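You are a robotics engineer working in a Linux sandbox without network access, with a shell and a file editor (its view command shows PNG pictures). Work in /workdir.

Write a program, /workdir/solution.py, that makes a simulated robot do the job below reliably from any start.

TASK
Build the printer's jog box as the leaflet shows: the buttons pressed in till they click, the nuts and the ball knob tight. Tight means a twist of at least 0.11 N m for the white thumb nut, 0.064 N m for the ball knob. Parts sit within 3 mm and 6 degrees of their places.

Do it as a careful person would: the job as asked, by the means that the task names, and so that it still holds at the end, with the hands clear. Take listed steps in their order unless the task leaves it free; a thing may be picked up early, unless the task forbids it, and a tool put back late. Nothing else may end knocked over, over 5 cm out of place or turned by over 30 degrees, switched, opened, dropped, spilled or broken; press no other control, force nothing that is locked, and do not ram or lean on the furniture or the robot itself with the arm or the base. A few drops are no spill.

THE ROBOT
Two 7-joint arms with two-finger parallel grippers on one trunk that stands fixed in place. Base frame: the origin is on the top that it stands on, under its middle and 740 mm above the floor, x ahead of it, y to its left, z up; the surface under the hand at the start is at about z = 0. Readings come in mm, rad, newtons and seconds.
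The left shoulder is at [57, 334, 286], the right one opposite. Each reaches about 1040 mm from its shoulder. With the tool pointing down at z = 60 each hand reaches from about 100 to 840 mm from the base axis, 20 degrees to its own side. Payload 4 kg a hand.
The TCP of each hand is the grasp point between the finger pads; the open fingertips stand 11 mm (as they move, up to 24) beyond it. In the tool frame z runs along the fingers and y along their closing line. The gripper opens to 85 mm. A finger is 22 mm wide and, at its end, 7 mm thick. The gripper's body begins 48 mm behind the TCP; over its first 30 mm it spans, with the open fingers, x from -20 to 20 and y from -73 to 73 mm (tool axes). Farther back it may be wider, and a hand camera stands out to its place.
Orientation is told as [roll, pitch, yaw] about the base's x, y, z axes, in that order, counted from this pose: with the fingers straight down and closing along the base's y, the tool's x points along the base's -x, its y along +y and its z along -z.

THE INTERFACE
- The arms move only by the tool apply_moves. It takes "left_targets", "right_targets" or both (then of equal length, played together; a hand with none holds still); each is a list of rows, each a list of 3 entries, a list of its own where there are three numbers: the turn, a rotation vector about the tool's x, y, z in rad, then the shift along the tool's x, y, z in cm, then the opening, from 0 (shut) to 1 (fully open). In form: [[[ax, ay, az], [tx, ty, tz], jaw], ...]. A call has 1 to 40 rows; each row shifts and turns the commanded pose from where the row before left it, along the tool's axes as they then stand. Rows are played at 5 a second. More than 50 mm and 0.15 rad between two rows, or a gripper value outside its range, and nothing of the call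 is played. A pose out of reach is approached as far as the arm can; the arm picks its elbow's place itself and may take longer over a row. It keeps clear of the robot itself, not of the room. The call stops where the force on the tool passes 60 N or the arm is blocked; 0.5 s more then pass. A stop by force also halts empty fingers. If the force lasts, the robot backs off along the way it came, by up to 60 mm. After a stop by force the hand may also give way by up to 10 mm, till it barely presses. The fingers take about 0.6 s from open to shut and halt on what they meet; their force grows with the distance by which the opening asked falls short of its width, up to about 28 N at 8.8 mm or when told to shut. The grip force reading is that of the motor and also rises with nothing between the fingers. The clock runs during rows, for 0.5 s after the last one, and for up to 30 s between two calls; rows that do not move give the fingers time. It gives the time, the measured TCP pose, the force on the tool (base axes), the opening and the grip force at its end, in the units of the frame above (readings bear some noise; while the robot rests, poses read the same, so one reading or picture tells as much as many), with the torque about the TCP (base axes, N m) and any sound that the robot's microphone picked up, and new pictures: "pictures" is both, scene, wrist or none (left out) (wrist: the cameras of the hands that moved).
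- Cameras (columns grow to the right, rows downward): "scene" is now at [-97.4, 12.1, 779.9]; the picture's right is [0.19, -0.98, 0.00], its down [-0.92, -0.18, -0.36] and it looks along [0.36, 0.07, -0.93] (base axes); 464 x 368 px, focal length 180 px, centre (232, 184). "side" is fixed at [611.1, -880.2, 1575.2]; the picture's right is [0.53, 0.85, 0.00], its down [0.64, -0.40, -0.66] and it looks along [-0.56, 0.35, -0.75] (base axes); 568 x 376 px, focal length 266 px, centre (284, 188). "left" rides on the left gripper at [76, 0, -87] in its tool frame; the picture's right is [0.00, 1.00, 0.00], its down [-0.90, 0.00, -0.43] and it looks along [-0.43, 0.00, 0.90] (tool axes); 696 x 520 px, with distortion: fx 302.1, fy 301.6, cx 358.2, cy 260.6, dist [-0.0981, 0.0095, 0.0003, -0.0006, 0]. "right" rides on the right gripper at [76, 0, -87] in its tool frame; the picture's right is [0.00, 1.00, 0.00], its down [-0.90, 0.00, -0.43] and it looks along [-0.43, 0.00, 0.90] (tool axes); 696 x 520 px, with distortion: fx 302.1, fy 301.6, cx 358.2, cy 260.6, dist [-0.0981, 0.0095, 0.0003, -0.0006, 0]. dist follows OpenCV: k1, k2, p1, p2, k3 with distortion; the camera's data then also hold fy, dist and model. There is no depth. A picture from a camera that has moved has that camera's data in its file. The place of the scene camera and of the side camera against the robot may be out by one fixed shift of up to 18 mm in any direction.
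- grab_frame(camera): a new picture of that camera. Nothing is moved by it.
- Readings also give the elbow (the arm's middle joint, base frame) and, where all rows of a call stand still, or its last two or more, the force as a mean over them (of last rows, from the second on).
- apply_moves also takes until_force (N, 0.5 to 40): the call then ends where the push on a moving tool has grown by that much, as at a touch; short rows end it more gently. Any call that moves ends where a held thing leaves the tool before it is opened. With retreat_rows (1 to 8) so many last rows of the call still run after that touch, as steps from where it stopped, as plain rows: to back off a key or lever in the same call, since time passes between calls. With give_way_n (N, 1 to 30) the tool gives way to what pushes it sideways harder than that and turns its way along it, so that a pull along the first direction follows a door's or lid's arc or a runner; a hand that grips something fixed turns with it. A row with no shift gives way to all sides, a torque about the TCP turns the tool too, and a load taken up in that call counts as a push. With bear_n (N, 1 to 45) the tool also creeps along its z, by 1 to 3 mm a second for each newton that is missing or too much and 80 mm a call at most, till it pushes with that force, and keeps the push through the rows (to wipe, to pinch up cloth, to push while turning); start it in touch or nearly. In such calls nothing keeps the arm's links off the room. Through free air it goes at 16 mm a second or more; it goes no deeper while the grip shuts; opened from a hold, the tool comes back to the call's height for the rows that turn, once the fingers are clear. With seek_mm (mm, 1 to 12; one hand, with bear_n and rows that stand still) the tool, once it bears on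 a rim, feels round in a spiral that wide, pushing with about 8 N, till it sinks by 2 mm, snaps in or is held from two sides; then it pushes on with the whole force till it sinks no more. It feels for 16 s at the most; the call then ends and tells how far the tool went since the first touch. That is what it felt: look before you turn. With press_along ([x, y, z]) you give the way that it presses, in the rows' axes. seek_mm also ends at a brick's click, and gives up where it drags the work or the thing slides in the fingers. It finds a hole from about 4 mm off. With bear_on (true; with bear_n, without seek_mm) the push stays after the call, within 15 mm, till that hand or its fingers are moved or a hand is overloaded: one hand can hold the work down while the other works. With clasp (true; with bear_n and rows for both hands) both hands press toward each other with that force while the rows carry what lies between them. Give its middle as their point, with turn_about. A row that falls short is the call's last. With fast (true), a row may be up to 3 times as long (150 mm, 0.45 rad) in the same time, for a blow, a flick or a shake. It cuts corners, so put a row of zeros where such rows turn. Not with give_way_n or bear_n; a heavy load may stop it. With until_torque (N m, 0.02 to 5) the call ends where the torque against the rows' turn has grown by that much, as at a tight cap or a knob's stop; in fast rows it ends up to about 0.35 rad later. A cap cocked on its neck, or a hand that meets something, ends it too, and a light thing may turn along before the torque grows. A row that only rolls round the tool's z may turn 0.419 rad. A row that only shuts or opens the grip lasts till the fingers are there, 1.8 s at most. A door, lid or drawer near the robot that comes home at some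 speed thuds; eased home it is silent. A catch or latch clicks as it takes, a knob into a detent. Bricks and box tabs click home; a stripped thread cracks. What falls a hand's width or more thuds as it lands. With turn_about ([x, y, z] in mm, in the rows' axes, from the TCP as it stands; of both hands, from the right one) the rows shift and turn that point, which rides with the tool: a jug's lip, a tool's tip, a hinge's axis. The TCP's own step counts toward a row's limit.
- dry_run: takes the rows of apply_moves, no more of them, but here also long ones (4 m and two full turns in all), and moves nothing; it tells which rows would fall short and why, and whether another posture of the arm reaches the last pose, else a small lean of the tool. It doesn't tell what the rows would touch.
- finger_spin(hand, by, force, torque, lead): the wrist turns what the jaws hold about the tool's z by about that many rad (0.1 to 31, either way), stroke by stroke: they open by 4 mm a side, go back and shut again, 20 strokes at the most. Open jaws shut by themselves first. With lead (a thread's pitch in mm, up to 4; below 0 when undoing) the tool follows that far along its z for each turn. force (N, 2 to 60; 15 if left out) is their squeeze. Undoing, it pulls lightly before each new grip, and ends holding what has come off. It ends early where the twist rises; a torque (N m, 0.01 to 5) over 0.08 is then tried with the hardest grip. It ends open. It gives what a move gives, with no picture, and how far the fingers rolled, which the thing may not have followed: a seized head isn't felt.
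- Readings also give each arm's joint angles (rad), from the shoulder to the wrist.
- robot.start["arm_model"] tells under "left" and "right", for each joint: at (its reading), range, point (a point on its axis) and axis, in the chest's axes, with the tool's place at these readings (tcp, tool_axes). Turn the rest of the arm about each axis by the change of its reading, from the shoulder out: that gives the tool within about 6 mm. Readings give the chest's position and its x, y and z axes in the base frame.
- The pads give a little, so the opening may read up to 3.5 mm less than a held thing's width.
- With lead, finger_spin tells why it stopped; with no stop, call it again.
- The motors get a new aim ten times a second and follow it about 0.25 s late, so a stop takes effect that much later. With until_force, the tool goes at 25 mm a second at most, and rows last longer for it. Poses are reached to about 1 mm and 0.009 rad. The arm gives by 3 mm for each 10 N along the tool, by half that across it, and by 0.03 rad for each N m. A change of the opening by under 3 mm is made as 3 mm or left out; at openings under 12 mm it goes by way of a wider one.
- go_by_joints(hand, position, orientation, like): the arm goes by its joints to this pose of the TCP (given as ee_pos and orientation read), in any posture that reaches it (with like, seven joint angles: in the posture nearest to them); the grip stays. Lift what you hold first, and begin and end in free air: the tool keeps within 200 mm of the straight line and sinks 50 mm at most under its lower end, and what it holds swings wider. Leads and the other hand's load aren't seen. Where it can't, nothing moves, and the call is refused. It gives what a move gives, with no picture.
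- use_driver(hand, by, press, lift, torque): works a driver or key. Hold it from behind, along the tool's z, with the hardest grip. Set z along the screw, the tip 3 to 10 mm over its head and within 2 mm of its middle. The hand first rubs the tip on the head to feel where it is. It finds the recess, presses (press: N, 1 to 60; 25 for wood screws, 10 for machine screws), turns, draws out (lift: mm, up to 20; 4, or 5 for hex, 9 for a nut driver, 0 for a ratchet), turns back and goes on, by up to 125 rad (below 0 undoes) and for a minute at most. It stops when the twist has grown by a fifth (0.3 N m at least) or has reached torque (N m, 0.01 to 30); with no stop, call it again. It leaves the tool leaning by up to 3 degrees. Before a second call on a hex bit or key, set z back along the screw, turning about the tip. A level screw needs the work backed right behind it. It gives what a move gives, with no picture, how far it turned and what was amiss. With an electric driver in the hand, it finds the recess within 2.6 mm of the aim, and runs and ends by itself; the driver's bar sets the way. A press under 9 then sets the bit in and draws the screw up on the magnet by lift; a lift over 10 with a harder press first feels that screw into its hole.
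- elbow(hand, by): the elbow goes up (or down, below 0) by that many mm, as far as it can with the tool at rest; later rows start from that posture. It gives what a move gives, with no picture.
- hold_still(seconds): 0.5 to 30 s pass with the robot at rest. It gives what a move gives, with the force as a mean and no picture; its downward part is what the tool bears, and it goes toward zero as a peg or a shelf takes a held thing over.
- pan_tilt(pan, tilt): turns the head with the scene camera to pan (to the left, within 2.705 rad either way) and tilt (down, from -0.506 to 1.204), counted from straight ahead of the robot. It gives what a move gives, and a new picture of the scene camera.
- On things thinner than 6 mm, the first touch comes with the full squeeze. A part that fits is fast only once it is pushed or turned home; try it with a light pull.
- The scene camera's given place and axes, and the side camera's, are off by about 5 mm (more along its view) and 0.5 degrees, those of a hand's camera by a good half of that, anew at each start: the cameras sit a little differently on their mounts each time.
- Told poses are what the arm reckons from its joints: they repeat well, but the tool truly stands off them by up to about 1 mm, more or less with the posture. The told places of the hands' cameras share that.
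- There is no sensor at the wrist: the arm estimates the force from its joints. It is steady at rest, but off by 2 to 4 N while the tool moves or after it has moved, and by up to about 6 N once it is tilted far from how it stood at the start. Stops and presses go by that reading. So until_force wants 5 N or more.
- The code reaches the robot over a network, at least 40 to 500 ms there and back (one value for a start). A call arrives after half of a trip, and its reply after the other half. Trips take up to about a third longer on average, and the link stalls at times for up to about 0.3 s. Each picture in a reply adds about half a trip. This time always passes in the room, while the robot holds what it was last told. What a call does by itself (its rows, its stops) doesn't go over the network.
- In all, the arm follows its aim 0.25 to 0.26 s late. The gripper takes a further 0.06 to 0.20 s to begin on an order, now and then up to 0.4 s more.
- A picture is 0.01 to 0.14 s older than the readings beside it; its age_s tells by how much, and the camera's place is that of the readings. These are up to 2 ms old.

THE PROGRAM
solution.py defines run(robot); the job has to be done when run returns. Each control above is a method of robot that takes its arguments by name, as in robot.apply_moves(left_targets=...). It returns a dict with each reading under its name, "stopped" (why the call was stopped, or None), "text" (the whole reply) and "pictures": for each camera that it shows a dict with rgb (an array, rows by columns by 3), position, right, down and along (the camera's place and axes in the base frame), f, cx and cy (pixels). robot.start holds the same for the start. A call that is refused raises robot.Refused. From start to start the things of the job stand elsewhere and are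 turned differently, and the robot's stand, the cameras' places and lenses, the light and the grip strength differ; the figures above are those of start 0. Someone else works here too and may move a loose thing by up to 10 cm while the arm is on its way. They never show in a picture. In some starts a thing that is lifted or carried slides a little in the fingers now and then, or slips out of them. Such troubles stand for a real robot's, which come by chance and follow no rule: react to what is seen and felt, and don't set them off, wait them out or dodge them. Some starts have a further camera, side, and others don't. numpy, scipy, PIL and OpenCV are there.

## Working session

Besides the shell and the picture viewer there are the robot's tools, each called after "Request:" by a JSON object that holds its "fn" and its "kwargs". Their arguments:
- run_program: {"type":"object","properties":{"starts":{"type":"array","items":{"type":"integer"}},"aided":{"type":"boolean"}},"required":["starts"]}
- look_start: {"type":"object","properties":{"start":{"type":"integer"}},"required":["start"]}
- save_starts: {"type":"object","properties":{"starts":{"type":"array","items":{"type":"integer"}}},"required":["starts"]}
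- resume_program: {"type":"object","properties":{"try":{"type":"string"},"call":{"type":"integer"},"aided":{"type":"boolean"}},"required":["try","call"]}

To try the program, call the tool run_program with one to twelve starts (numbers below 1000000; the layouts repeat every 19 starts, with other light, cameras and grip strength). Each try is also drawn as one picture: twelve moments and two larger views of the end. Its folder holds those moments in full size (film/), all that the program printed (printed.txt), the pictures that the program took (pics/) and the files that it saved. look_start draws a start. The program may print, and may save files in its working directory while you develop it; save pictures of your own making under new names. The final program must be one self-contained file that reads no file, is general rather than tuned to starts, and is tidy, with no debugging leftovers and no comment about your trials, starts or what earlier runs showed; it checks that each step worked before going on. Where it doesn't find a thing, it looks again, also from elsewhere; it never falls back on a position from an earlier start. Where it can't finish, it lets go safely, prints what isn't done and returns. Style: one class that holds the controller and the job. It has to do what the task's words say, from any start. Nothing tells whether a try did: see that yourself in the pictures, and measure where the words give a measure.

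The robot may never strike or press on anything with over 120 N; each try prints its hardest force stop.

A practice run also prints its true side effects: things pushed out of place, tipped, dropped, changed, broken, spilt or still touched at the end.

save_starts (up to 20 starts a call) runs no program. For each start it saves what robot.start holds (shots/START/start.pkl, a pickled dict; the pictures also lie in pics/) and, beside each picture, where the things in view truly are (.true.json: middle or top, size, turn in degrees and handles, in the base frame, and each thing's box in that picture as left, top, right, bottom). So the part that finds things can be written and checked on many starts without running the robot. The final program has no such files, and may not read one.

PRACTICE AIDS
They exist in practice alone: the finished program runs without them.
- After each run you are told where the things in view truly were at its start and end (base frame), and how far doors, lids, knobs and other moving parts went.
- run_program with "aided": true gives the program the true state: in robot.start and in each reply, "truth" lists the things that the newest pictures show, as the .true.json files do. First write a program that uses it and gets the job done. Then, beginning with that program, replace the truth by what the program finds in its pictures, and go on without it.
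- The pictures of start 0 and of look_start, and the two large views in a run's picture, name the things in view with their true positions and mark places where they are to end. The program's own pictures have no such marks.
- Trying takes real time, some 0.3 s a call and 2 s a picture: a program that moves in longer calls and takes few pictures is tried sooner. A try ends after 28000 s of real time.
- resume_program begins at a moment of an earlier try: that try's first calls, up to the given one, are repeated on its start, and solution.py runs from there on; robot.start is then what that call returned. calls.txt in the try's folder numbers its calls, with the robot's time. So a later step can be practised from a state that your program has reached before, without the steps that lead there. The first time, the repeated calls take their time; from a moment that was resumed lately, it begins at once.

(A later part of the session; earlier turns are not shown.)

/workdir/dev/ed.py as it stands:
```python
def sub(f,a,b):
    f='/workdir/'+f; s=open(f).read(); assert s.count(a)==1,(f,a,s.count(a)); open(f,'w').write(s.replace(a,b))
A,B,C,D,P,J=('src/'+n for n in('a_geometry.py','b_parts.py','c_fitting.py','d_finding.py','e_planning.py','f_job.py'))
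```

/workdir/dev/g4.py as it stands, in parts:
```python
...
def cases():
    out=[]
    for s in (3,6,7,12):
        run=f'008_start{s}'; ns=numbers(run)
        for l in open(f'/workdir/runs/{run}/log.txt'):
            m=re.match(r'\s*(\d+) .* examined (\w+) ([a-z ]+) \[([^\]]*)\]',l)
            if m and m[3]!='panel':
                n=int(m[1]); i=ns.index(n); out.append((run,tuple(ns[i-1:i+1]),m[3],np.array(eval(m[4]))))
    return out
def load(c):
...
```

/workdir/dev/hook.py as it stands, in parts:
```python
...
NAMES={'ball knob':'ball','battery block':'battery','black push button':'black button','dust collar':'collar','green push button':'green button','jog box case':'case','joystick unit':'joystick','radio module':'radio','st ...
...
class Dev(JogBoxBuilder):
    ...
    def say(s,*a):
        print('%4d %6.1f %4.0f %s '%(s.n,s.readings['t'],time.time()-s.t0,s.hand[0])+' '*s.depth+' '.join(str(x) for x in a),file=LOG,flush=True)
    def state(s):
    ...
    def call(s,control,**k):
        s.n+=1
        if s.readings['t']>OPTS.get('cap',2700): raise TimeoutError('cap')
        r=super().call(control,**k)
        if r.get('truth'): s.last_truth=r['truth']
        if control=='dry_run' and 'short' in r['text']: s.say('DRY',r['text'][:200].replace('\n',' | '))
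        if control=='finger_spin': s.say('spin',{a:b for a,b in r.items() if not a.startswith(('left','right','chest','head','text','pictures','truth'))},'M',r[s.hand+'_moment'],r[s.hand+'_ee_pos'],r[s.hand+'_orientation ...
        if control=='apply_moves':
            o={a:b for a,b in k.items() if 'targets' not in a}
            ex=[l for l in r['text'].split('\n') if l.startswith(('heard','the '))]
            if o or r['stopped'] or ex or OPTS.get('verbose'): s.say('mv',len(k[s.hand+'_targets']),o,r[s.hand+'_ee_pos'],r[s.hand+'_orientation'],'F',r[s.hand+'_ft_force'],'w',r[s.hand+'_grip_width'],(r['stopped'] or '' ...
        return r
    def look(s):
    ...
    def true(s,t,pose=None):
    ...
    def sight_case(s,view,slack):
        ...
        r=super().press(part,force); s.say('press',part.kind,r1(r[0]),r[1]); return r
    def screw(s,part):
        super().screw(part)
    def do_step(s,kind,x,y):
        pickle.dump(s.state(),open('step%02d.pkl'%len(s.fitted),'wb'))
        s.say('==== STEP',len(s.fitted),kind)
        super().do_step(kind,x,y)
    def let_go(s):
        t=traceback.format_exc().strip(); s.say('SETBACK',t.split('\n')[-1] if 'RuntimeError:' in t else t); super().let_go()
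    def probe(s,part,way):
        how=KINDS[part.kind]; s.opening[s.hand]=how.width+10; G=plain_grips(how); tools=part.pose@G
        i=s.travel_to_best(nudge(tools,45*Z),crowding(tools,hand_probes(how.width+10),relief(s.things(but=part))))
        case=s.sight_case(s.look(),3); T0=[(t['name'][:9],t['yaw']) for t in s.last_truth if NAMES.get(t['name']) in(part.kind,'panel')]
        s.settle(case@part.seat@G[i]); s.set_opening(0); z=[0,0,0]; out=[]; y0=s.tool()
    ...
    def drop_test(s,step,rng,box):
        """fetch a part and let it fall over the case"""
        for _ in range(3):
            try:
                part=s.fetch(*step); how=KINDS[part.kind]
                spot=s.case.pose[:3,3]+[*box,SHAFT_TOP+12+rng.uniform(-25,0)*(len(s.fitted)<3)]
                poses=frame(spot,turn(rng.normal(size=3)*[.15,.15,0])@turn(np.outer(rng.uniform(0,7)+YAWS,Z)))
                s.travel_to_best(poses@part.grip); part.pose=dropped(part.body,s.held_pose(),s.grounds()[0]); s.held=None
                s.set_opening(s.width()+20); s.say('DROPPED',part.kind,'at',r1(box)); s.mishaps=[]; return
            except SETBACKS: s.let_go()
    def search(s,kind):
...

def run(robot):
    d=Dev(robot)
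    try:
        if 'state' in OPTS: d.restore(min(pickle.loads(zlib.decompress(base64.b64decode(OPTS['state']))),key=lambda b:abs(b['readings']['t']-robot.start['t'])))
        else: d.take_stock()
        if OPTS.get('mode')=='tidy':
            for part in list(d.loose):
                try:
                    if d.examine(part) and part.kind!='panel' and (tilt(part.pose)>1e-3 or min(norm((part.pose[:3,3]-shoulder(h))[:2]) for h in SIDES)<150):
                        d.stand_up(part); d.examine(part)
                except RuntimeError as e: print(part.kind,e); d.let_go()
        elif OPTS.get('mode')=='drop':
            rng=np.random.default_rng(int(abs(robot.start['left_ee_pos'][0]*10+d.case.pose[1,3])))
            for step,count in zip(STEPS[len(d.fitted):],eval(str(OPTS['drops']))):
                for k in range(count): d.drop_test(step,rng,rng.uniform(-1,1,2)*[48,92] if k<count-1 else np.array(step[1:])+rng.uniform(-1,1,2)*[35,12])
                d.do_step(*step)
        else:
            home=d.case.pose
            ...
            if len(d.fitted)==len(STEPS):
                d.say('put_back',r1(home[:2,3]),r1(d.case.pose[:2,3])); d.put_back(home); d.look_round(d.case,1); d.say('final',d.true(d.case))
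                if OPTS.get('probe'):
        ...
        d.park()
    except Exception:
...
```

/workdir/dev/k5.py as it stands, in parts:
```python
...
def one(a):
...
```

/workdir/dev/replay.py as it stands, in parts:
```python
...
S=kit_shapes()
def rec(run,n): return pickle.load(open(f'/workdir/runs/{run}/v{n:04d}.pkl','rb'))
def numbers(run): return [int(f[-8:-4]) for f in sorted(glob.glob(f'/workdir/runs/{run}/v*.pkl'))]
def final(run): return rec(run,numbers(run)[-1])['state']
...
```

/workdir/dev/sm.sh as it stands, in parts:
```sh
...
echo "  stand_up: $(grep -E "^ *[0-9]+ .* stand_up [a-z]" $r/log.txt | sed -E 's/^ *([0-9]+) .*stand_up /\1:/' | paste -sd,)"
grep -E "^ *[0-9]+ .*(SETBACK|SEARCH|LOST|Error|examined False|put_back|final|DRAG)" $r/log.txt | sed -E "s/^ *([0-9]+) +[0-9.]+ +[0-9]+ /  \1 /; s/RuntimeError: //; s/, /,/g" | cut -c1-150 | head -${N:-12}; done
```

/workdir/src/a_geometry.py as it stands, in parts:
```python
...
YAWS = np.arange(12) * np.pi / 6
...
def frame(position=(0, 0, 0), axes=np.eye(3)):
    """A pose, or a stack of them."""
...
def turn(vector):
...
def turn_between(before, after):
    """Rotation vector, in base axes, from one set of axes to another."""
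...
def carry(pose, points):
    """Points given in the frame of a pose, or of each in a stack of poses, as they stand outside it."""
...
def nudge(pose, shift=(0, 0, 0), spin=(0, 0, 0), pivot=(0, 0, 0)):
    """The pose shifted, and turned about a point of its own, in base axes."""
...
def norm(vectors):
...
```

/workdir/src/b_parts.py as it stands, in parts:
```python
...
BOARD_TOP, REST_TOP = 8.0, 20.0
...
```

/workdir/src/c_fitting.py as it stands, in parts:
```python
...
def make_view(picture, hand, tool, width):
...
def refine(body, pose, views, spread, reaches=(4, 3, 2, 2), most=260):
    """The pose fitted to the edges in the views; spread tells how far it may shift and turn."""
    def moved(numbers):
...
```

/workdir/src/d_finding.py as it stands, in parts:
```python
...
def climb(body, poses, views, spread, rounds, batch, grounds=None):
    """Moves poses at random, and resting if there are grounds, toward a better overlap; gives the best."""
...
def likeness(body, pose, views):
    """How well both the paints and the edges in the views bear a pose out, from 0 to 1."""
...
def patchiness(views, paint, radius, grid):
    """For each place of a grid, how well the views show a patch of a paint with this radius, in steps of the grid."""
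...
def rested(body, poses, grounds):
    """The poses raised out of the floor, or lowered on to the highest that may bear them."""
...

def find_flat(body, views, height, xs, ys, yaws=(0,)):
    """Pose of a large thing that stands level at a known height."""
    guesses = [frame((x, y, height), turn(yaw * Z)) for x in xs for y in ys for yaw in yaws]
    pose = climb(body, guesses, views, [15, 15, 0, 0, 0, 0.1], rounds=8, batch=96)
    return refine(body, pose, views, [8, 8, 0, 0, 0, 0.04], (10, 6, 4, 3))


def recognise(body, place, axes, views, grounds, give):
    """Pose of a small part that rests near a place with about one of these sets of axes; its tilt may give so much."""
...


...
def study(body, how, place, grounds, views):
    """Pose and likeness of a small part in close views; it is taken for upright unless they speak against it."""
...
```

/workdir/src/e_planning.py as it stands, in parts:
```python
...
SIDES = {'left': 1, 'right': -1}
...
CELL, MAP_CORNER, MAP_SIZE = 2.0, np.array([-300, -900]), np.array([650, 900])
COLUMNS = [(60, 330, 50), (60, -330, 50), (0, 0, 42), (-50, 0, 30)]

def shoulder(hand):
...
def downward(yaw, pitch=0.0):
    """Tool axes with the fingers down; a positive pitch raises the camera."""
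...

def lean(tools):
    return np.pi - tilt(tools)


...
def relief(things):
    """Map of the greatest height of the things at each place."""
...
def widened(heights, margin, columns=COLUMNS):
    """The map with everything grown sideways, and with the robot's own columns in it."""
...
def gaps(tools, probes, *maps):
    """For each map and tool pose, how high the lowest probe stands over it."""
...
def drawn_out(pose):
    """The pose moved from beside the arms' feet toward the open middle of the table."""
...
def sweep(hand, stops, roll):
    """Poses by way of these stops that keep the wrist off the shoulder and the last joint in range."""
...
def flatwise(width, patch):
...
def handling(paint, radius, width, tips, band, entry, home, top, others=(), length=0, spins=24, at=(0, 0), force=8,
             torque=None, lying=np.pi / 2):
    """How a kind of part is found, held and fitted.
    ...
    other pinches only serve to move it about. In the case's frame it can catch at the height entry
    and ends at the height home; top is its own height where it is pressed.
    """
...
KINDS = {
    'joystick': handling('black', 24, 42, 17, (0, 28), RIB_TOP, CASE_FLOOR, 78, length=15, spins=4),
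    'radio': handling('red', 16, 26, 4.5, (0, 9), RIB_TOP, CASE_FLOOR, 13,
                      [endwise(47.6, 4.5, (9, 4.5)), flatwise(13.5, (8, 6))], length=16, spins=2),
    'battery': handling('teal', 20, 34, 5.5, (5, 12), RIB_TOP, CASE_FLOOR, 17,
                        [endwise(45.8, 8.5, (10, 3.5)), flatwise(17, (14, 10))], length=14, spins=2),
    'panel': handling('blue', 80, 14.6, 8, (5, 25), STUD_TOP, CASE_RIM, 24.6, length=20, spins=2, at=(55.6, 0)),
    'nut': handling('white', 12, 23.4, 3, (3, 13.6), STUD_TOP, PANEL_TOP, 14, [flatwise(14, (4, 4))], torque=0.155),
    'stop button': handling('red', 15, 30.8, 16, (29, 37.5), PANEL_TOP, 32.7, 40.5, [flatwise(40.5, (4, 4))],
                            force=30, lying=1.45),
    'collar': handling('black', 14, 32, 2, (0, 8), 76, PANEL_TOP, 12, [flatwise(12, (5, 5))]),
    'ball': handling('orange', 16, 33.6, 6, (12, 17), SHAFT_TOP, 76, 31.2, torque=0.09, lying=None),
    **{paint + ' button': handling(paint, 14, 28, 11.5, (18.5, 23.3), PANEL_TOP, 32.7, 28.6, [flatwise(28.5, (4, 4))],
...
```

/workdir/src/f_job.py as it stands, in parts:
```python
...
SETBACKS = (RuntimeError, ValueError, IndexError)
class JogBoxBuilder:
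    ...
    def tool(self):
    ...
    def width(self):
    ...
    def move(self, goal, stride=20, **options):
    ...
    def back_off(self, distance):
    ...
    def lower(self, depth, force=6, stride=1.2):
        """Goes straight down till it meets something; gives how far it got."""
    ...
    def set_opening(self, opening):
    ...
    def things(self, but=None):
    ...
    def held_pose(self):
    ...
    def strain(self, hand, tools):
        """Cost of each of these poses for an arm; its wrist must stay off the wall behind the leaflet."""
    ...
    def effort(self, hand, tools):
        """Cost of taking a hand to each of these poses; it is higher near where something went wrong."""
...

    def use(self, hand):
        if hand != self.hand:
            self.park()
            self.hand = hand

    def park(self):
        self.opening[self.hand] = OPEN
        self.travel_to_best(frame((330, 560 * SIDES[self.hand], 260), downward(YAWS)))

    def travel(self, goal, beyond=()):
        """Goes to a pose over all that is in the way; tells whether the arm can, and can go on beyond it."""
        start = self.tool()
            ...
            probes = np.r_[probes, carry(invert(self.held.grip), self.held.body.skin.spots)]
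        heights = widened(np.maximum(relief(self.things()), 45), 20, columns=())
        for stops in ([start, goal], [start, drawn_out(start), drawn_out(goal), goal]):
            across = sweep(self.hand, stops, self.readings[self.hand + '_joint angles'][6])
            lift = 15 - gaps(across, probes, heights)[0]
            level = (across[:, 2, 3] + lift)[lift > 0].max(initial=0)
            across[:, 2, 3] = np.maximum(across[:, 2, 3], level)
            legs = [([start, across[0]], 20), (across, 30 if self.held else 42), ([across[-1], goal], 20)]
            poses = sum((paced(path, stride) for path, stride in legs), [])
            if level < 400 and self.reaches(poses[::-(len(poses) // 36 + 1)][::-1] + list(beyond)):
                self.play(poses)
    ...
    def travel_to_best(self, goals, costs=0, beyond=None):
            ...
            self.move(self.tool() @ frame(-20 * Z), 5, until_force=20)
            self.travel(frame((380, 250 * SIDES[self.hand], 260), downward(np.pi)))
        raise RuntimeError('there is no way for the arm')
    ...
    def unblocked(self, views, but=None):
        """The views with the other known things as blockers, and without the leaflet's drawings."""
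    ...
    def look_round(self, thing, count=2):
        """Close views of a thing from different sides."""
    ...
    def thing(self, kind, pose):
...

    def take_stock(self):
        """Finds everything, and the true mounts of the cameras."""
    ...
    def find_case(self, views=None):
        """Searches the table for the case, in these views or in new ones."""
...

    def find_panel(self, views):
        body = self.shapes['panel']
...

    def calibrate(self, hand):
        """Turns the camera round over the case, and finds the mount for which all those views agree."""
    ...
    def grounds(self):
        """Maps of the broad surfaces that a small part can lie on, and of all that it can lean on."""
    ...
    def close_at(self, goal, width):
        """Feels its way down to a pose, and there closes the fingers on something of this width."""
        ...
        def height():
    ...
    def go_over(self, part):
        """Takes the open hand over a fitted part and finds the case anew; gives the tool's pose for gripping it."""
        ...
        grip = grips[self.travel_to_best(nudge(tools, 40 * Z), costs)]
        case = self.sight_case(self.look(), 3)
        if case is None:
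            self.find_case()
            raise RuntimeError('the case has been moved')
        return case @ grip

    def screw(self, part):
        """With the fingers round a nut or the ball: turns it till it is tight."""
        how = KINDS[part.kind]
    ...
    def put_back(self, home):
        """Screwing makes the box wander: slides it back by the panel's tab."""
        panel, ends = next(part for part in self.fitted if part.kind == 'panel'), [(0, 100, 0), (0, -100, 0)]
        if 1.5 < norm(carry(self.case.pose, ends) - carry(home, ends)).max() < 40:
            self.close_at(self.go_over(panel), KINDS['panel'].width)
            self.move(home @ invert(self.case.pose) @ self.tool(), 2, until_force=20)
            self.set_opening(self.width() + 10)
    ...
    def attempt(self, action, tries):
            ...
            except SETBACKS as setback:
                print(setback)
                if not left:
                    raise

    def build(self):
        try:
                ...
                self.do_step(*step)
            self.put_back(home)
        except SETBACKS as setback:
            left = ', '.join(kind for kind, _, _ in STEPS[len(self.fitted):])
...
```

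```bash
cd /workdir/dev; python - <<'E'
from ed import *
sub(J,'''    def use(self, hand):
        if hand != self.hand:
            self.park()
            self.hand = hand
''','''    def use(self, hand):
        """Goes on with this hand. An arm that is in a mirrored posture is first brought back to its usual one."""
        if hand != self.hand:
            self.park()
            self.hand = hand
        joints = self.readings[hand + '_joint angles']
        if (abs(joints[0]) > 2.2 or min(joints[1], joints[5]) < -0.3) and self.travel(open_air(hand)):
            pose = {'position': self.readings[hand + '_ee_pos'], 'orientation': self.readings[hand + '_orientation']}
            with contextlib.suppress(*SETBACKS):
                self.readings = self.call('go_by_joints', hand=hand, like=USUAL_JOINTS, **pose)
''')
sub(J,"self.travel(frame((380, 250 * SIDES[self.hand], 260), downward(np.pi)))","self.travel(open_air(self.hand))")
sub(J,'''        heights = widened(np.maximum(relief(self.things()), 45), 20, columns=())
        for stops in ([start, goal], [start, drawn_out(start), drawn_out(goal), goal]):
            across = sweep(self.hand, stops, self.readings[self.hand + '_joint angles'][6])
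            lift = 15 - gaps(across, probes, heights)[0]
            level = (across[:, 2, 3] + lift)[lift > 0].max(initial=0)
            across[:, 2, 3] = np.maximum(across[:, 2, 3], level)
''','''        heights, detour = widened(relief(self.things()), 20, columns=()), [drawn_out(start), drawn_out(goal)]
        for stops, floor, slope in (([], 45, 0), (detour, 45, 0), (detour, 25, 1)):
            across = sweep(self.hand, [start, *stops, goal], self.readings[self.hand + '_joint angles'][6])
            lift = 15 - gaps(across, probes, np.maximum(heights, floor))[0]
            needed = np.where(lift > 0, across[:, 2, 3] + lift, 0)
            levels = (needed - slope * norm(across[:, None, :2, 3] - across[:, :2, 3])).max(1)
            across[:, 2, 3] = np.maximum(across[:, 2, 3], levels)
''')
sub(J,"if level < 400 and self.reaches","if levels.max() < 400 and self.reaches")
sub(P,'''COLUMNS = [''','''USUAL_JOINTS = [0.2, 0.1, -0.1, 1.9, 0.0, 1.1, -0.2]
COLUMNS = [''')
sub(P,'''def lean(tools):''','''def open_air(hand):
    """A pose high over the table, in which an arm is free to go anywhere."""
    return frame((380, 250 * SIDES[hand], 260), downward(np.pi))


def lean(tools):''')
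h=open('hook.py').read()
h=h.replace("        if control=='finger_spin':","        if control=='go_by_joints': s.say('UNTWIST',s.readings[s.hand+'_joint angles'],r[s.hand+'_joint angles'])\n        if control=='finger_spin':")
h=h.replace("def run(robot):",'''def torque_test(s,part,steps):
    how=KINDS[part.kind]; z=[0,0,0]
    def yaw(note):
        s.look(); T=[t for t in s.last_truth if NAMES.get(t['name'])==part.kind]; P=[t for t in s.last_truth if NAMES.get(t['name'])=='panel']
        t=min(T,key=lambda t:norm(np.array(t['centre'][:2])-part.pose[:2,3])) if T else None
        s.say('YAW',part.kind,note,t and t['yaw'],P and P[0]['yaw'],t and t['centre'])
    def step(a):
        s.readings=s.call('apply_moves',**{s.hand+'_targets':[[[0,0,a],z,0],[z,z,0],[z,z,0]]})
        return round(1e3*-turn_between(y0,s.tool())[2]),round(1e3*s.readings[s.hand+'_moment'][2])
    def grab():
        s.close_at(s.go_over(part),how.width); s.call('hold_still',seconds=0.5)
    grab(); y0=s.tool(); yaw('start')
    for cycle in range(8):
        s.say('CURVE',part.kind,'undo',*['%d:%d'%step(-0.05) for _ in range(16 if cycle else 12)])
        s.say('CURVE',part.kind,'do',*['%d:%d'%step(0.05) for _ in range(16)])
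    yaw('cycled +0.2')
    for torque in steps:
        s.set_opening(0)
        for _ in range(4): step(-0.3)
        s.set_opening(how.width+10); grab(); yaw('undone')
        s.readings=s.call('finger_spin',hand=s.hand,by=6,force=15,torque=torque,lead=1); s.opening[s.hand]=s.width()
        s.say(s.readings['text'].split('\\n')[-2:]); yaw('torque %.3f'%torque); grab()
    s.set_opening(how.width+10); s.back_off(45)

def run(robot):''')
h=h.replace("        elif OPTS.get('mode')=='drop':","""        elif OPTS.get('mode')=='torque':
            T=[p for p in d.fitted if KINDS[p.kind].torque]
            for part,steps in ((T[1],(.155,.155,.08,.11,.2,.2,.25,.3,.4,.6)),(T[2],(.09,.09,.05,.12,.155,.2,.3,.4))):
                try: torque_test(d,part,steps)
                except RuntimeError: d.let_go()
        elif OPTS.get('mode')=='drop':""")
open('hook.py','w').write(h)
import pickle
for run in ('019_start57','019_start65'):
    import glob
    n=[int(l.split()[0]) for l in open(f'/workdir/runs/{run}/log.txt') if ' final ' in l][0]
    d=pickle.load(open(f'/workdir/runs/{run}/v{n:04d}.pkl','rb')); print(n,d['state']['n'],d['state']['readings']['t'])
    pickle.dump(d['state'],open(f'/workdir/runs/{run}/final.pkl','wb'))
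E
sed -i 's/(SETBACK|SEARCH|/(SETBACK|UNTWIST|SEARCH|/' sm.sh; cd ..; sed -n '627,631p' runs/019_start57/calls.txt; cd dev; timeout 250 python k5.py 0 2 4 16 2>&1 | tail; cd ..;  python dev/build.py mode=torque cap=9999 state=runs/019_start57/final.pkl
```

```text
629 629 1441.0
692 692 1667.3
627 1437.4 s dry_run
628 1441.0 s apply_moves
629 1441.0 s grab_frame
630 1441.8 s dry_run
631 1444.0 s apply_moves
2 
4 black button(170,-237)t84: l4/w28 put(318,-205)3 r43/w28 put(449,-176)40 r0/w28 r0 27s
16 
resume at call [629]
1966 lines
```

Request:
{"fn": "resume_program", "kwargs": {"try": "019_start57", "call": 629, "aided": true}}

```text
start 57: the program ran to its end; ended at 2529 s after 808 calls; force stops 0; side effects: none; picture: runs/022_start57/film.png
truly, at the start (base frame, mm): joystick unit middle [267.0, 335.0, 47.0], turned 73.0 degrees; battery block middle [206.0, 297.0, 17.0], turned -177.0 degrees; button panel middle [407.0, 350.0, 33.0], turned -90.0 degrees; dust collar middle [462.0, -331.0, 6.0], turned -13.0 degrees; white thumb nut middle [408.0, -74.0, 15.0], turned 68.0 degrees; white thumb nut middle [452.0, -90.0, 15.0], turned 29.0 degrees; ball knob middle [500.0, -203.0, 15.0], turned 121.0 degrees; white push button middle [144.0, -45.0, 14.0], turned -134.0 degrees; green push button middle [296.0, -309.0, 14.0], turned -59.0 degrees; yellow push button middle [293.0, -135.0, 22.0], turned -49.0 degrees; black push button middle [169.0, -134.0, 14.0], turned -116.0 degrees; black push button middle [62.0, -104.0, 14.0], turned -149.0 degrees; stop button middle [254.0, -218.0, 28.0], turned 22.0 degrees; jog box leaflet middle [616.0, 109.0, 133.0], turned -92.0 degrees; jog box case middle [340.0, 100.0, 36.0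], turned -90.0 degrees; jog box parts board middle [340.0, 100.0, 10.0], turned -90.0 degrees
truly, at the end (base frame, mm): joystick unit middle [335.0, 149.0, 51.0], turned 77.0 degrees; battery block middle [320.0, 82.0, 21.0], turned 77.0 degrees; button panel middle [322.0, 90.0, 66.0], turned -103.0 degrees; dust collar middle [335.0, 149.0, 65.0], turned 34.0 degrees; white thumb nut middle [349.0, -15.0, 66.0], turned -63.0 degrees; white thumb nut middle [294.0, 195.0, 66.0], turned -136.0 degrees; ball knob middle [335.0, 149.0, 100.0], turned 76.0 degrees; white push button middle [289.0, 98.0, 55.0], turned -87.0 degrees; green push button middle [279.0, 58.0, 55.0], turned -30.0 degrees; yellow push button middle [270.0, 18.0, 55.0], turned -47.0 degrees; black push button middle [326.0, 47.0, 55.0], turned -22.0 degrees; black push button middle [317.0, 7.0, 55.0], turned -65.0 degrees; stop button middle [336.0, 89.0, 61.0], turned 54.0 degrees; yellow cloth middle [309.0, -531.0, 21.0], its own corners [[252.0, -595.0, 1.0], [227.0, -528.0, 1.0], [382.0, -540.0, 1.0], [358.0, -645.0, 2.0]], 24% lying open; purple filament reel middle [625.0, -612.0, 99.0], turned -40.0 degrees; yellow filament reel middle [630.0, -620.0, 33.0], turned -90.0 degrees
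```

```bash
cd /workdir; grep -E "YAW|spin|SETBACK|\['" runs/022_start57/log.txt | grep -v " mv " | sed -E 's/^ *([0-9]+) +[0-9.]+ +[0-9]+ /\1 /' | grep -E "YAW|SETBACK|spin" | cut -c1-200 | grep -v undone | sed -E "s/'t': [0-9.]+, //; s/M \[.*//" ; python - <<'E'
import numpy as np,re,collections
L=[l for l in open('/workdir/runs/022_start57/log.txt') if 'CURVE' in l]
for kind in ('nut','ball'):
  for way in ('undo','do'):
    D=collections.defaultdict(list)
    for l in L:
        if f'CURVE {kind} {way} ' in l:
            for a,m in re.findall(r'(-?\d+):(-?\d+)',l): D[round(int(a)/50)].append(int(m))
    print(kind,way,' '.join('%d:%d±%d'%(k*50,np.mean(v),np.std(v)/len(v)**.5) for k,v in sorted(D.items())))
E
```

```text
641 r YAW nut start -105.0 -91.0 [291.0, 197.0, 66.0]
894 r YAW nut cycled +0.2 -115.0 -91.0 [291.0, 197.0, 66.0]
913 r spin {'stopped': 'the twist at the wrist rose to the torque asked for', 'fingers rolled': 0.733, 'strokes': 2} 
914 r YAW nut torque 0.155 -99.0 -91.0 [291.0, 196.0, 66.0]
944 r spin {'stopped': 'the twist at the wrist rose to the torque asked for', 'fingers rolled': 1.257, 'strokes': 3} 
945 r YAW nut torque 0.155 -100.0 -90.0 [290.0, 195.0, 66.0]
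973 r spin {'stopped': 'the twist at the wrist rose to the torque asked for', 'fingers rolled': 0.716, 'strokes': 2} 
974 r YAW nut torque 0.080 -91.0 -90.0 [289.0, 194.0, 66.0]
1000 r spin {'stopped': 'the twist at the wrist rose to the torque asked for', 'fingers rolled': 1.239, 'strokes': 3} 
1001 r YAW nut torque 0.110 -93.0 -90.0 [288.0, 194.0, 66.0]
1028 r spin {'stopped': 'the twist at the wrist rose to the torque asked for', 'fingers rolled': 1.257, 'strokes': 3} 
1029 r YAW nut torque 0.200 -105.0 -89.0 [287.0, 193.0, 66.0]
1057 r spin {'stopped': 'the twist at the wrist rose to the torque asked for', 'fingers rolled': 1.239, 'strokes': 3} 
1058 r YAW nut torque 0.200 -112.0 -89.0 [286.0, 193.0, 66.0]
1084 r spin {'stopped': 'the twist at the wrist rose to the torque asked for', 'fingers rolled': 1.396, 'strokes': 3} 
1085 r YAW nut torque 0.250 -118.0 -89.0 [284.0, 191.0, 66.0]
1113 r spin {'stopped': 'the twist at the wrist rose to the torque asked for', 'fingers rolled': 0.541, 'strokes': 2} 
1114 r YAW nut torque 0.300 -116.0 -88.0 [283.0, 190.0, 66.0]
1141 r spin {'stopped': None, 'fingers rolled': 6.004, 'strokes': 6} 
1142 r YAW nut torque 0.400 -127.0 -94.0 [286.0, 190.0, 66.0]
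1154 r SETBACK RuntimeError: the case has been moved
1163 r YAW ball start 19.0 -94.0 [335.0, 149.0, 99.0]
1416 r YAW ball cycled +0.2 8.0 -103.0 [335.0, 149.0, 99.0]
1434 r SETBACK RuntimeError: the case has been moved
nut undo -600:-35±24 -550:-25±27 -500:-112±20 -450:-116±16 -400:-135±14 -350:-95±13 -300:-87±26 -250:-91±24 -200:-75±25 -150:-98±26 -100:-115±38 -50:-106±20 0:-125±39 50:-177±50 100:-158±28 150:-182±53
nut do -550:-46±23 -500:-37±21 -450:-38±20 -400:-22±20 -350:-30±31 -300:-30±29 -250:-15±28 -200:-21±21 -150:-18±28 -100:13±22 -50:13±34 0:52±33 50:68±25 100:100±44 150:110±44 200:116±45
ball undo -600:-47±22 -550:-55±18 -500:-36±29 -450:-36±30 -400:-27±34 -350:-76±36 -300:-117±42 -250:-110±28 -200:-138±29 -150:-153±33 -100:-150±41 -50:-152±30 0:-165±31 50:-162±31 100:-181±26 150:-124±28
ball do -550:-60±27 -500:-101±28 -450:-90±24 -400:-65±24 -350:-107±28 -300:-106±38 -250:-86±36 -200:-75±34 -150:-75±33 -100:-40±22 -50:-42±19 0:-57±24 50:-16±29 100:15±53 150:6±29 200:397±24
```

```bash
cd /workdir; grep -c heard runs/022_start57/log.txt; grep -h "\['" runs/022_start57/log.txt | grep -v -E "YAW|spin| mv " | cut -c20-260 | sort | uniq | tail -3
cd dev; python - <<'E'
from ed import *
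sub(J,'''        """With the fingers round a nut or the ball: turns it till it is tight."""''','''        """With the fingers round a nut or the ball: turns it till it is tight, and then a little further."""''')
sub(J,'''            case = self.sight_case(self.look(), 3)
            if 'torque asked for' in self.readings['text']:
                return
            if case is not None:
''','''            tight = 'torque asked for' in self.readings['text']
            if tight:
                self.set_opening(0)
                self.move(self.tool() @ frame(axes=turn(how.extra * Z)))
                self.set_opening(how.width + 8)
            case = self.sight_case(self.look(), 5)
            if tight:
                return
            if case is not None:
''')
sub(J,'''        if 1.5 < norm(carry(self.case.pose, ends) - carry(home, ends)).max() < 40:
            self.close_at(self.go_over(panel), KINDS['panel'].width)
''','''        for _ in range(3):
            goal = self.go_over(panel)
            if not 2 < norm(carry(self.case.pose, ends) - carry(home, ends)).max() < 60:
                return
            self.close_at(goal, KINDS['panel'].width)
''')
sub(J,"            self.put_back(home)\n","            self.attempt(lambda: self.put_back(home), 3)\n")
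sub(J,'''                print(setback)
                if not left:
                    raise
''','''                print(setback)
                if not left:
                    raise
                self.let_go()
''')
sub(P,"             torque=None, lying=np.pi / 2):","             torque=None, extra=0, lying=np.pi / 2):")
sub(P,"and ends at the height home; top is its own height where it is pressed.","and ends at the height home; top is its own height where it is pressed with this force. A\n    threaded part is screwed on up to this torque and then turned by an extra angle.")
sub(P,"[flatwise(14, (4, 4))], torque=0.155),","[flatwise(14, (4, 4))],\n                    torque=0.155, extra=0.2),")
sub(P,"torque=0.09, lying=None","torque=0.09, extra=0.1, lying=None")
h=open('hook.py').read()
h=h.replace("    def screw(s,part):\n        super().screw(part)\n","""    def screw(s,part):
        s.spun=part; 
        try: super().screw(part)
        finally: s.spun=None
        s.yaws(part,'after')
    def yaws(s,part,note):
        T=[t for t in s.last_truth if NAMES.get(t['name'])==part.kind and norm(np.array(t['centre'][:2])-part.pose[:2,3])<15]; P=[t for t in s.last_truth if NAMES.get(t['name'])=='panel']
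        s.say('YAW',part.kind,note,T and T[0]['yaw'],P and P[0]['yaw'],'q7',s.readings[s.hand+'_joint angles'][6],'tool',s.readings[s.hand+'_orientation'][2])
    def set_opening(s,o):
        if o==0 and getattr(s,'spun',None): s.look(); s.yaws(s.spun,'before')
        super().set_opening(o)
""")
h=h.replace("d.put_back(home); d.look_round(d.case,1); d.say('final',d.true(d.case))","d.attempt(lambda:d.put_back(home),3); d.say('final',d.true(d.case))")
open('hook.py','w').write(h)
E
cd ..; awk 'length>120{print FILENAME":"FNR": "length}' src/*.py; grep -h "spin {" runs/019_start57/log.txt | cut -c1-260 | head -8; python - <<'E'
import pickle,glob,re
for run in sorted(glob.glob('/workdir/runs/019*')):
    out=[]
    for l in open(run+'/log.txt'):
        if 'spin {' in l and 'asked' in l:
            n=int(l.split()[0]); d=pickle.load(open(f'{run}/v{n+1:04d}.pkl','rb')); out.append((d['hand'][0],d['state']['readings'][d['hand']+'_joint angles'][6]))
    print(run[-2:],out)
E
```

```text
0
['fingers rolled: 6.004', 'strokes: 6']
['strokes: 2', 'stopped: the twist at the wrist rose to the torque asked for']
['strokes: 3', 'stopped: the twist at the wrist rose to the torque asked for']
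src/d_finding.py:91: 127
src/d_finding.py:160: 123
src/d_finding.py:166: 129
src/f_job.py:118: 123
src/f_job.py:159: 121
src/f_job.py:172: 128
src/f_job.py:203: 128
src/f_job.py:234: 132
src/f_job.py:245: 138
src/f_job.py:250: 125
src/f_job.py:269: 122
src/f_job.py:373: 122
src/f_job.py:400: 121
src/f_job.py:458: 123
src/f_job.py:574: 124
src/f_job.py:575: 132
src/f_job.py:579: 134
src/f_job.py:580: 138
src/f_job.py:634: 123
src/f_job.py:635: 122
 245  423.7  878 l spin {'stopped': None, 't': 487.8, 'fingers rolled': 17.279, 'strokes': 6} M [0.05, 0.14, -0.01] [392.5, 4.5, 89.0] [0.003, -0.012, -1.309]
 252  492.1 1041 l spin {'stopped': None, 't': 564.0, 'fingers rolled': 15.708, 'strokes': 6} M [0.12, -0.12, -0.15] [394.0, 4.2, 85.7] [0.004, -0.012, -1.3]
 259  568.4 1085 l spin {'stopped': 'the twist at the wrist rose to the torque asked for', 't': 590.4, 'fingers rolled': 0.559, 'strokes': 2} M [-0.16, 0.11, -0.22] [395.0, 4.3, 87.1] [-0.002, -0.005, 2.175]
 297  644.5 1286 l spin {'stopped': None, 't': 707.0, 'fingers rolled': 16.755, 'strokes': 6} M [-0.06, 0.03, -0.09] [291.7, 196.9, 87.3] [0.0, 0.016, -1.813]
 301  708.9 1433 l spin {'stopped': None, 't': 779.9, 'fingers rolled': 15.708, 'strokes': 6} M [-0.09, -0.3, -0.11] [293.8, 198.2, 84.8] [-0.007, 0.005, -1.815]
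 307  783.3 1484 l spin {'stopped': 'the twist at the wrist rose to the torque asked for', 't': 806.1, 'fingers rolled': 1.257, 'strokes': 3} M [0.21, 0.01, -0.08] [296.0, 198.3, 85.8] [-0.005, -0.002, -0.009]
 601 1245.5 2345 r spin {'stopped': None, 't': 1308.9, 'fingers rolled': 15.533, 'strokes': 6} M [-0.09, -0.35, 0.05] [346.5, 159.6, 118.0] [-0.005, 0.0, 0.932]
 604 1310.1 2462 r spin {'stopped': None, 't': 1369.7, 'fingers rolled': 12.566, 'strokes': 5} M [-0.48, -0.27, -0.15] [348.6, 159.1, 115.6] [0.0, -0.007, 0.925]
57 [('l', 0.038), ('l', 1.531), ('r', -1.686)]
58 [('l', 1.096), ('l', 1.756), ('r', -0.77)]
59 []
61 [('l', -0.044), ('l', 0.735), ('r', -1.408)]
62 [('l', 0.897), ('r', -1.485), ('r', -2.101)]
65 [('l', 0.393), ('l', 1.979), ('r', -1.752)]
73 [('l', 0.559), ('l', 1.337), ('r', -0.939)]
75 [('l', 0.918), ('l', 1.114), ('r', -1.374)]
```

```bash
cd /workdir; awk 'length>120{print FILENAME":"FNR": "$0}' src/*.py
```

```text
src/d_finding.py:91:     responses = np.array([np.max([worth * patchiness(views, paint, how.radius / step, grid) for paint, worth in how.paints], 0)
src/d_finding.py:160:         return likeness(body, pose, views) * trust * (norm((rested(body, pose, grounds) - pose)[:3, 3]) < 3.5), pose, trust
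src/d_finding.py:166:             trial = refine(body, nudge(pose, jolt[:3], jolt[3:], body.middle), views, [4, 4, 4, 0.2, 0.2, 0.2], (12, 8, 5, 3, 2))
src/f_job.py:118:         return self.strain(hand, tools) + shunned + 0.35 * rolled + distance / 400 + lean(tools) ** 2 + (hand != self.hand)
src/f_job.py:159:         """Goes to the cheapest of these poses that the arm can reach, if need be by way of free air; gives its index."""
src/f_job.py:172:         view = make_view(self.call('grab_frame', camera=self.hand)['pictures'][self.hand], self.hand, self.tool(), self.width())
src/f_job.py:203:             self.use(min(SIDES, key=lambda hand: (costs + self.effort(hand, tools)).min() + norm(place - shoulder(hand)) / 150))
src/f_job.py:234:         self.leaflet = self.thing('leaflet', find_flat(self.shapes['leaflet'], views, 0, range(420, 620, 40), range(-300, 350, 50)))
src/f_job.py:245:         self.board = self.thing('board', find_flat(self.shapes['board'], bare, 0, x + np.arange(-80, 81, 40), y + np.arange(-80, 81, 40)))
src/f_job.py:250:         return next(((part.body, part.seat) for part in self.fitted if part.kind == 'panel'), (self.shapes['case'], frame()))
src/f_job.py:269:         heights = (REST_TOP, 5, BOARD_TOP + CASE_RIM) if any(part.kind == 'panel' for part in self.loose) else (REST_TOP,)
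src/f_job.py:373:                 pose, score = study(other.body, KINDS[other.kind], place, self.grounds(), self.unblocked(pictures, other))
src/f_job.py:400:         """Takes a part by the cheapest grip with which it can be set down in one of the rests; tells if there is one."""
src/f_job.py:458:         costs = np.where(handy & (room > 38), np.maximum(65 - room, 0) / 10 + norm(spots - part.pose[:3, 3]) / 200, np.inf)
src/f_job.py:574:         """Finds the case, by its panel once that is on; gives its pose as this arm has it, or None if it has been moved."""
src/f_job.py:575:         view.blockers = [(other.body, self.held_pose() if other is self.held else other.pose) for other in self.fitted + self.loose]
src/f_job.py:579:             guesses.append(climb(body, guesses * 6, self.unblocked([view]), [slack, slack, 0, 0, 0, slack / 100], rounds=7, batch=96))
src/f_job.py:580:         poses = [refine(body, guess, [view], [slack, slack, 1, 0.003, 0.003, slack / 150], (10, 7, 5, 3, 2, 2), 400) for guess in guesses]
src/f_job.py:634:             self.lower(height() + 3 - (how.entry - 2 if how.torque else lowest), stride=max(1.2, (how.entry - lowest) / 8))
src/f_job.py:635:             if how.torque and norm((self.held_pose() - case @ seat)[:2, 3]) < 0.7 and abs(height() - how.entry + 1) < 2.5:
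```

```bash
cd /workdir; python - <<'E'
import glob,re
for run in sorted(glob.glob('runs/01[0-9]_*')):
    try: L=open(run+'/log.txt').read().split('\n')
    except: continue
    k=0; out=[]; kind=''; last=''
    for l in L:
        m=re.search(r' grasped ([a-z ]+) \[.* w ([0-9.]+)$',l)
        if m and 5<float(m[2]): k+=1; kind=m[1]; n0=int(l.split()[0])
        if 'SETBACK' in l and 'slipped' in l: out.append('SLIP %d:%s+%d'%(k,kind,int(l.split()[0])-n0))
        m=re.search(r' held .* slid \[[-0-9.]+, [-0-9.]+, ([-0-9.]+)\]',l)
        if m and abs(float(m[1]))>3: out.append('slide %d:%s %s'%(k,kind,m[1]))
        if 'SETBACK' in l and 'no longer' in l: out.append('gone %d'%k)
    if k>3: print(run[5:],k,out)
E
```

```text
010_start0 10 []
010_start15 6 []
010_start17 8 ['gone 7', 'gone 8']
010_start2 8 ['gone 3']
012_start15 15 ['gone 4', 'gone 5', 'gone 6', 'gone 7']
013_start22 8 ['gone 4']
013_start26 11 []
013_start31 12 ['gone 2']
013_start37 15 ['SLIP 2:radio+2', 'gone 3']
016_start41 19 ['gone 3']
016_start45 21 []
016_start50 21 []
016_start52 17 []
017_start39 13 ['SLIP 4:battery+0', 'SLIP 5:battery+6']
017_start44 17 []
017_start47 11 ['gone 10']
017_start49 14 ['slide 4:joystick 5.55']
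017_start51 15 []
017_start54 10 []
018_start39 21 ['SLIP 12:joystick+0', 'SLIP 15:joystick+0', 'gone 16', 'SLIP 19:joystick+2']
018_start56 11 ['SLIP 2:radio+2', 'SLIP 8:joystick+2', 'slide 11:joystick 5.08']
018_start8 6 []
019_start57 15 []
019_start58 20 ['SLIP 1:radio+2', 'SLIP 11:nut+2', 'slide 16:black button 4.16', 'slide 17:black button 3.79']
019_start59 8 []
019_start61 20 ['slide 6:panel 7.56']
019_start62 19 ['SLIP 1:radio+2']
019_start65 17 ['slide 5:panel 4.85']
019_start73 22 ['SLIP 5:joystick+2']
019_start75 18 []
```

```bash
cd /workdir/dev; grep -h "examined.*panel" ../runs/019*/log.txt | sed -E 's/.*TRUE//' | cut -c1-90; python - <<'E'
from ed import *
sub(D,'''    responses = np.array([np.max([worth * patchiness(views, paint, how.radius / step, grid) for paint, worth in how.paints], 0)
                          for grid in grids], np.float32)
''','''    responses = np.array([[worth * patchiness(views, paint, how.radius / step, grid) for paint, worth in how.paints]
                          for grid in grids], np.float32).max(1)
''')
sub(D,'''        return likeness(body, pose, views) * trust * (norm((rested(body, pose, grounds) - pose)[:3, 3]) < 3.5), pose, trust
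''','''        borne = norm((rested(body, pose, grounds) - pose)[:3, 3]) < 3.5
        return likeness(body, pose, views) * trust * borne, pose, trust
''')
sub(D,'''            trial = refine(body, nudge(pose, jolt[:3], jolt[3:], body.middle), views, [4, 4, 4, 0.2, 0.2, 0.2], (12, 8, 5, 3, 2))
''','''            trial = nudge(pose, jolt[:3], jolt[3:], body.middle)
            trial = refine(body, trial, views, [4, 4, 4, 0.2, 0.2, 0.2], (12, 8, 5, 3, 2))
''')
sub(D,'''def find_flat(body, views, height, xs, ys, yaws=(0,)):
    """Pose of a large thing that stands level at a known height."""
    guesses = [frame((x, y, height), turn(yaw * Z)) for x in xs for y in ys for yaw in yaws]
''','''def find_flat(body, views, height, xs, ys):
    """Pose of a large thing that stands level at a known height."""
    guesses = [frame((x, y, height)) for x in xs for y in ys]
''')
sub(D,'''def recognise(''','''def find_fallen(body, views, xs, ys, grounds):
    """Pose of a large flat thing that may lie turned and aslant."""
    places = np.array(list(itertools.product(xs, ys, (BOARD_TOP, 50))))
    guesses = frame(places[:, None], turn(np.outer(YAWS[:6], Z))).reshape(-1, 4, 4)
    pose = climb(body, guesses, views, [20, 20, 15, 0.15, 0.15, 0.2], rounds=10, batch=192, grounds=grounds)
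    poses = [refine(body, pose @ frame(axes=turn(spin * Z)), views, [8, 8, 8, 0.1, 0.1, 0.1], (16, 12, 8, 5, 3, 2))
             for spin in (0, np.pi)]
    return max(poses, key=lambda pose: likeness(body, pose, views))


def recognise(''')
sub(J,'''        return self.strain(hand, tools) + shunned + 0.35 * rolled + distance / 400 + lean(tools) ** 2 + (hand != self.hand)
''','''        journey = 0.35 * rolled + distance / 400 + (hand != self.hand)
        return self.strain(hand, tools) + shunned + journey + lean(tools) ** 2
''')
sub(J,'"""Goes to the cheapest of these poses that the arm can reach, if need be by way of free air; gives its index."""','"""Goes to the cheapest of these poses that is in reach, if need be by way of open air; gives its index."""')
sub(J,'''        view = make_view(self.call('grab_frame', camera=self.hand)['pictures'][self.hand], self.hand, self.tool(), self.width())
''','''        picture = self.call('grab_frame', camera=self.hand)['pictures'][self.hand]
        view = make_view(picture, self.hand, self.tool(), self.width())
''')
sub(J,'''            self.use(min(SIDES, key=lambda hand: (costs + self.effort(hand, tools)).min() + norm(place - shoulder(hand)) / 150))
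''','''            far = {hand: norm(place - shoulder(hand)) / 150 for hand in SIDES}
            self.use(min(SIDES, key=lambda hand: (costs + self.effort(hand, tools)).min() + far[hand]))
''')
sub(J,'''        self.leaflet = self.thing('leaflet', find_flat(self.shapes['leaflet'], views, 0, range(420, 620, 40), range(-300, 350, 50)))
        self.find_case(views)
        panel = self.find_panel(views)
''','''        self.leaflet = self.find_level('leaflet', views, 0, range(420, 620, 40), range(-300, 350, 50))
        self.find_case(views)
        panel = self.find_level('panel', views, REST_TOP, range(120, 600, 40), range(-400, 560, 40))
        self.loose = [panel]
''')
sub(J,'''        self.board = self.thing('board', find_flat(self.shapes['board'], bare, 0, x + np.arange(-80, 81, 40), y + np.arange(-80, 81, 40)))
''','''        self.board = self.find_level('board', bare, 0, x + np.arange(-80, 81, 40), y + np.arange(-80, 81, 40))
''')
sub(J,'''    def take_stock(self):''','''    def find_level(self, kind, *search):
        return self.thing(kind, find_flat(self.shapes[kind], *search))

    def take_stock(self):''')
sub(J,'''        return next(((part.body, part.seat) for part in self.fitted if part.kind == 'panel'), (self.shapes['case'], frame()))
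''','''        panels = [(part.body, part.seat) for part in self.fitted if part.kind == 'panel']
        return panels[0] if panels else (self.shapes['case'], frame())
''')
s=open(J).read(); a=s.index("    def find_panel(self, views):"); b=s.index("    def calibrate(")
s=s[:a]+'''    def find_panel(self, views, xs=range(120, 600, 60), ys=range(-400, 600, 60)):
        """Searches these views for a panel that has been dropped or moved."""
        self.loose = [part for part in self.loose if part.kind != 'panel']
        pose = find_fallen(self.shapes['panel'], self.unblocked(views), xs, ys, self.grounds())
        self.loose.append(self.thing('panel', pose))

'''+s[b:]; open(J,'w').write(s)
sub(J,'''                pose, score = study(other.body, KINDS[other.kind], place, self.grounds(), self.unblocked(pictures, other))
''','''                views = self.unblocked(pictures, but=other)
                pose, score = study(other.body, KINDS[other.kind], place, self.grounds(), views)
''')
sub(J,'"""Takes a part by the cheapest grip with which it can be set down in one of the rests; tells if there is one."""','"""Takes a part by the cheapest grip that lets it be set down in one of the rests; tells if there is one."""')
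sub(J,'''        costs = np.where(handy & (room > 38), np.maximum(65 - room, 0) / 10 + norm(spots - part.pose[:3, 3]) / 200, np.inf)
''','''        costs = np.maximum(65 - room, 0) / 10 + norm(spots - part.pose[:3, 3]) / 200
        costs = np.where(handy & (room > 38), costs, np.inf)
''')
sub(J,'''        """Finds the case, by its panel once that is on; gives its pose as this arm has it, or None if it has been moved."""
        view.blockers = [(other.body, self.held_pose() if other is self.held else other.pose) for other in self.fitted + self.loose]
''','''        """Finds the case, by its panel once that is on; gives its pose as this arm has it, or None if it is gone."""
        view.blockers = [(other.body, self.held_pose() if other is self.held else other.pose)
                         for other in self.fitted + self.loose]
''')
sub(J,'''            guesses.append(climb(body, guesses * 6, self.unblocked([view]), [slack, slack, 0, 0, 0, slack / 100], rounds=7, batch=96))
        poses = [refine(body, guess, [view], [slack, slack, 1, 0.003, 0.003, slack / 150], (10, 7, 5, 3, 2, 2), 400) for guess in guesses]
''','''            spread = [slack, slack, 0, 0, 0, slack / 100]
            guesses.append(climb(body, guesses * 6, self.unblocked([view]), spread, rounds=7, batch=96))
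        spread = [slack, slack, 1, 0.003, 0.003, slack / 150]
        poses = [refine(body, guess, [view], spread, (10, 7, 5, 3, 2, 2), 400) for guess in guesses]
''')
sub(J,'''            self.lower(height() + 3 - (how.entry - 2 if how.torque else lowest), stride=max(1.2, (how.entry - lowest) / 8))
            if how.torque and norm((self.held_pose() - case @ seat)[:2, 3]) < 0.7 and abs(height() - how.entry + 1) < 2.5:
                return True
''','''            end = how.entry - 2 if how.torque else lowest
            self.lower(height() + 3 - end, stride=max(1.2, (how.entry - lowest) / 8))
            centred_on_it = norm((self.held_pose() - case @ seat)[:2, 3]) < 0.7
            if how.torque and centred_on_it and abs(height() - how.entry + 1) < 2.5:
                return True
''')
E
grep -n "find_panel\|'panel'" ../src/f_job.py
```

```text
 d[0.4, -0.7, -1.0] tilt 0 yaw 0.0 z[20.0, 45.0] like 0.64
 d[-0.9, 0.5, -0.3] tilt 0 yaw 0.0 z[20.0, 45.0] like 0.57
 d[3.0, 0.2, -1.4] tilt 0 yaw 0.0 z[20.0, 45.0] like 0.62
 d[0.1, -1.5, -0.4] tilt 0 yaw 0.0 z[20.0, 45.0] like 0.55
 d[0.4, 0.4, -1.0] tilt 0 yaw 0.0 z[20.0, 45.0] like 0.71
 d[-0.3, 0.1, -1.3] tilt 0 yaw 0.0 z[20.0, 45.0] like 0.63
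 d[1.7, 1.2, -0.6] tilt 0 yaw 0.0 z[20.0, 45.0] like 0.49
185:            if self.board and not any(part.kind == 'panel' for part in self.loose):
242:        panel = self.find_level('panel', views, REST_TOP, range(120, 600, 40), range(-400, 560, 40))
257:        panels = [(part.body, part.seat) for part in self.fitted if part.kind == 'panel']
275:    def find_panel(self, views):
276:        body = self.shapes['panel']
277:        heights = (REST_TOP, 5, BOARD_TOP + CASE_RIM) if any(part.kind == 'panel' for part in self.loose) else (REST_TOP,)
279:        panel = self.thing('panel', max(poses, key=lambda pose: likeness(body, pose, views)))
280:        self.loose = [part for part in self.loose if part.kind != 'panel'] + [panel]
306:        large = [thing for thing in self.things() if thing.kind in ('board', 'case', 'panel')]
312:        wanted = [kind for kind, _, _ in STEPS[len(self.fitted):] if kind != 'panel']
313:        self.loose = [part for part in self.loose if part.kind == 'panel']
335:        covered = any(part.kind == 'panel' for part in self.fitted)
338:                   if part is not but and part.kind != 'panel' and not (covered and part.kind in ('radio', 'battery')))
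342:        if part.kind == 'panel':
380:            if other is not part and other.kind != 'panel' and norm((place - part.pose[:3, 3])[:2]) < 65:
403:        (self.find_panel if kind == 'panel' else self.list_parts)(views)
461:        if part.kind == 'panel':
546:        spins = how.spins if kind != 'panel' else np.zeros(1)
556:            if (kind == 'panel' or tilt(part.pose) < 1e-3) and self.pick(part, how.pinches[0], grips, 0, rests):
566:        if part.kind == 'panel':
575:        if tilt(pose) < 0.04 and part.kind != 'panel':
608:            aside = 90 * self.case.pose[:3, 0] if part.kind == 'panel' else 35 * tools[:, :3, 0]
624:        feet = [(*stud, 0) for stud in STUDS] if part.kind == 'panel' else [(0, 0, 0)]
637:            case = case if part.kind == 'panel' else self.sight_case(view, 1)
649:            if part.kind != 'panel':
767:        panel, ends = next(part for part in self.fitted if part.kind == 'panel'), [(0, 100, 0), (0, -100, 0)]
772:            self.close_at(goal, KINDS['panel'].width)Traceback (most recent call last):
  File "<stdin>", line 65, in <module>
FileNotFoundError: [Errno 2] No such file or directory: 'src/f_job.py'
```

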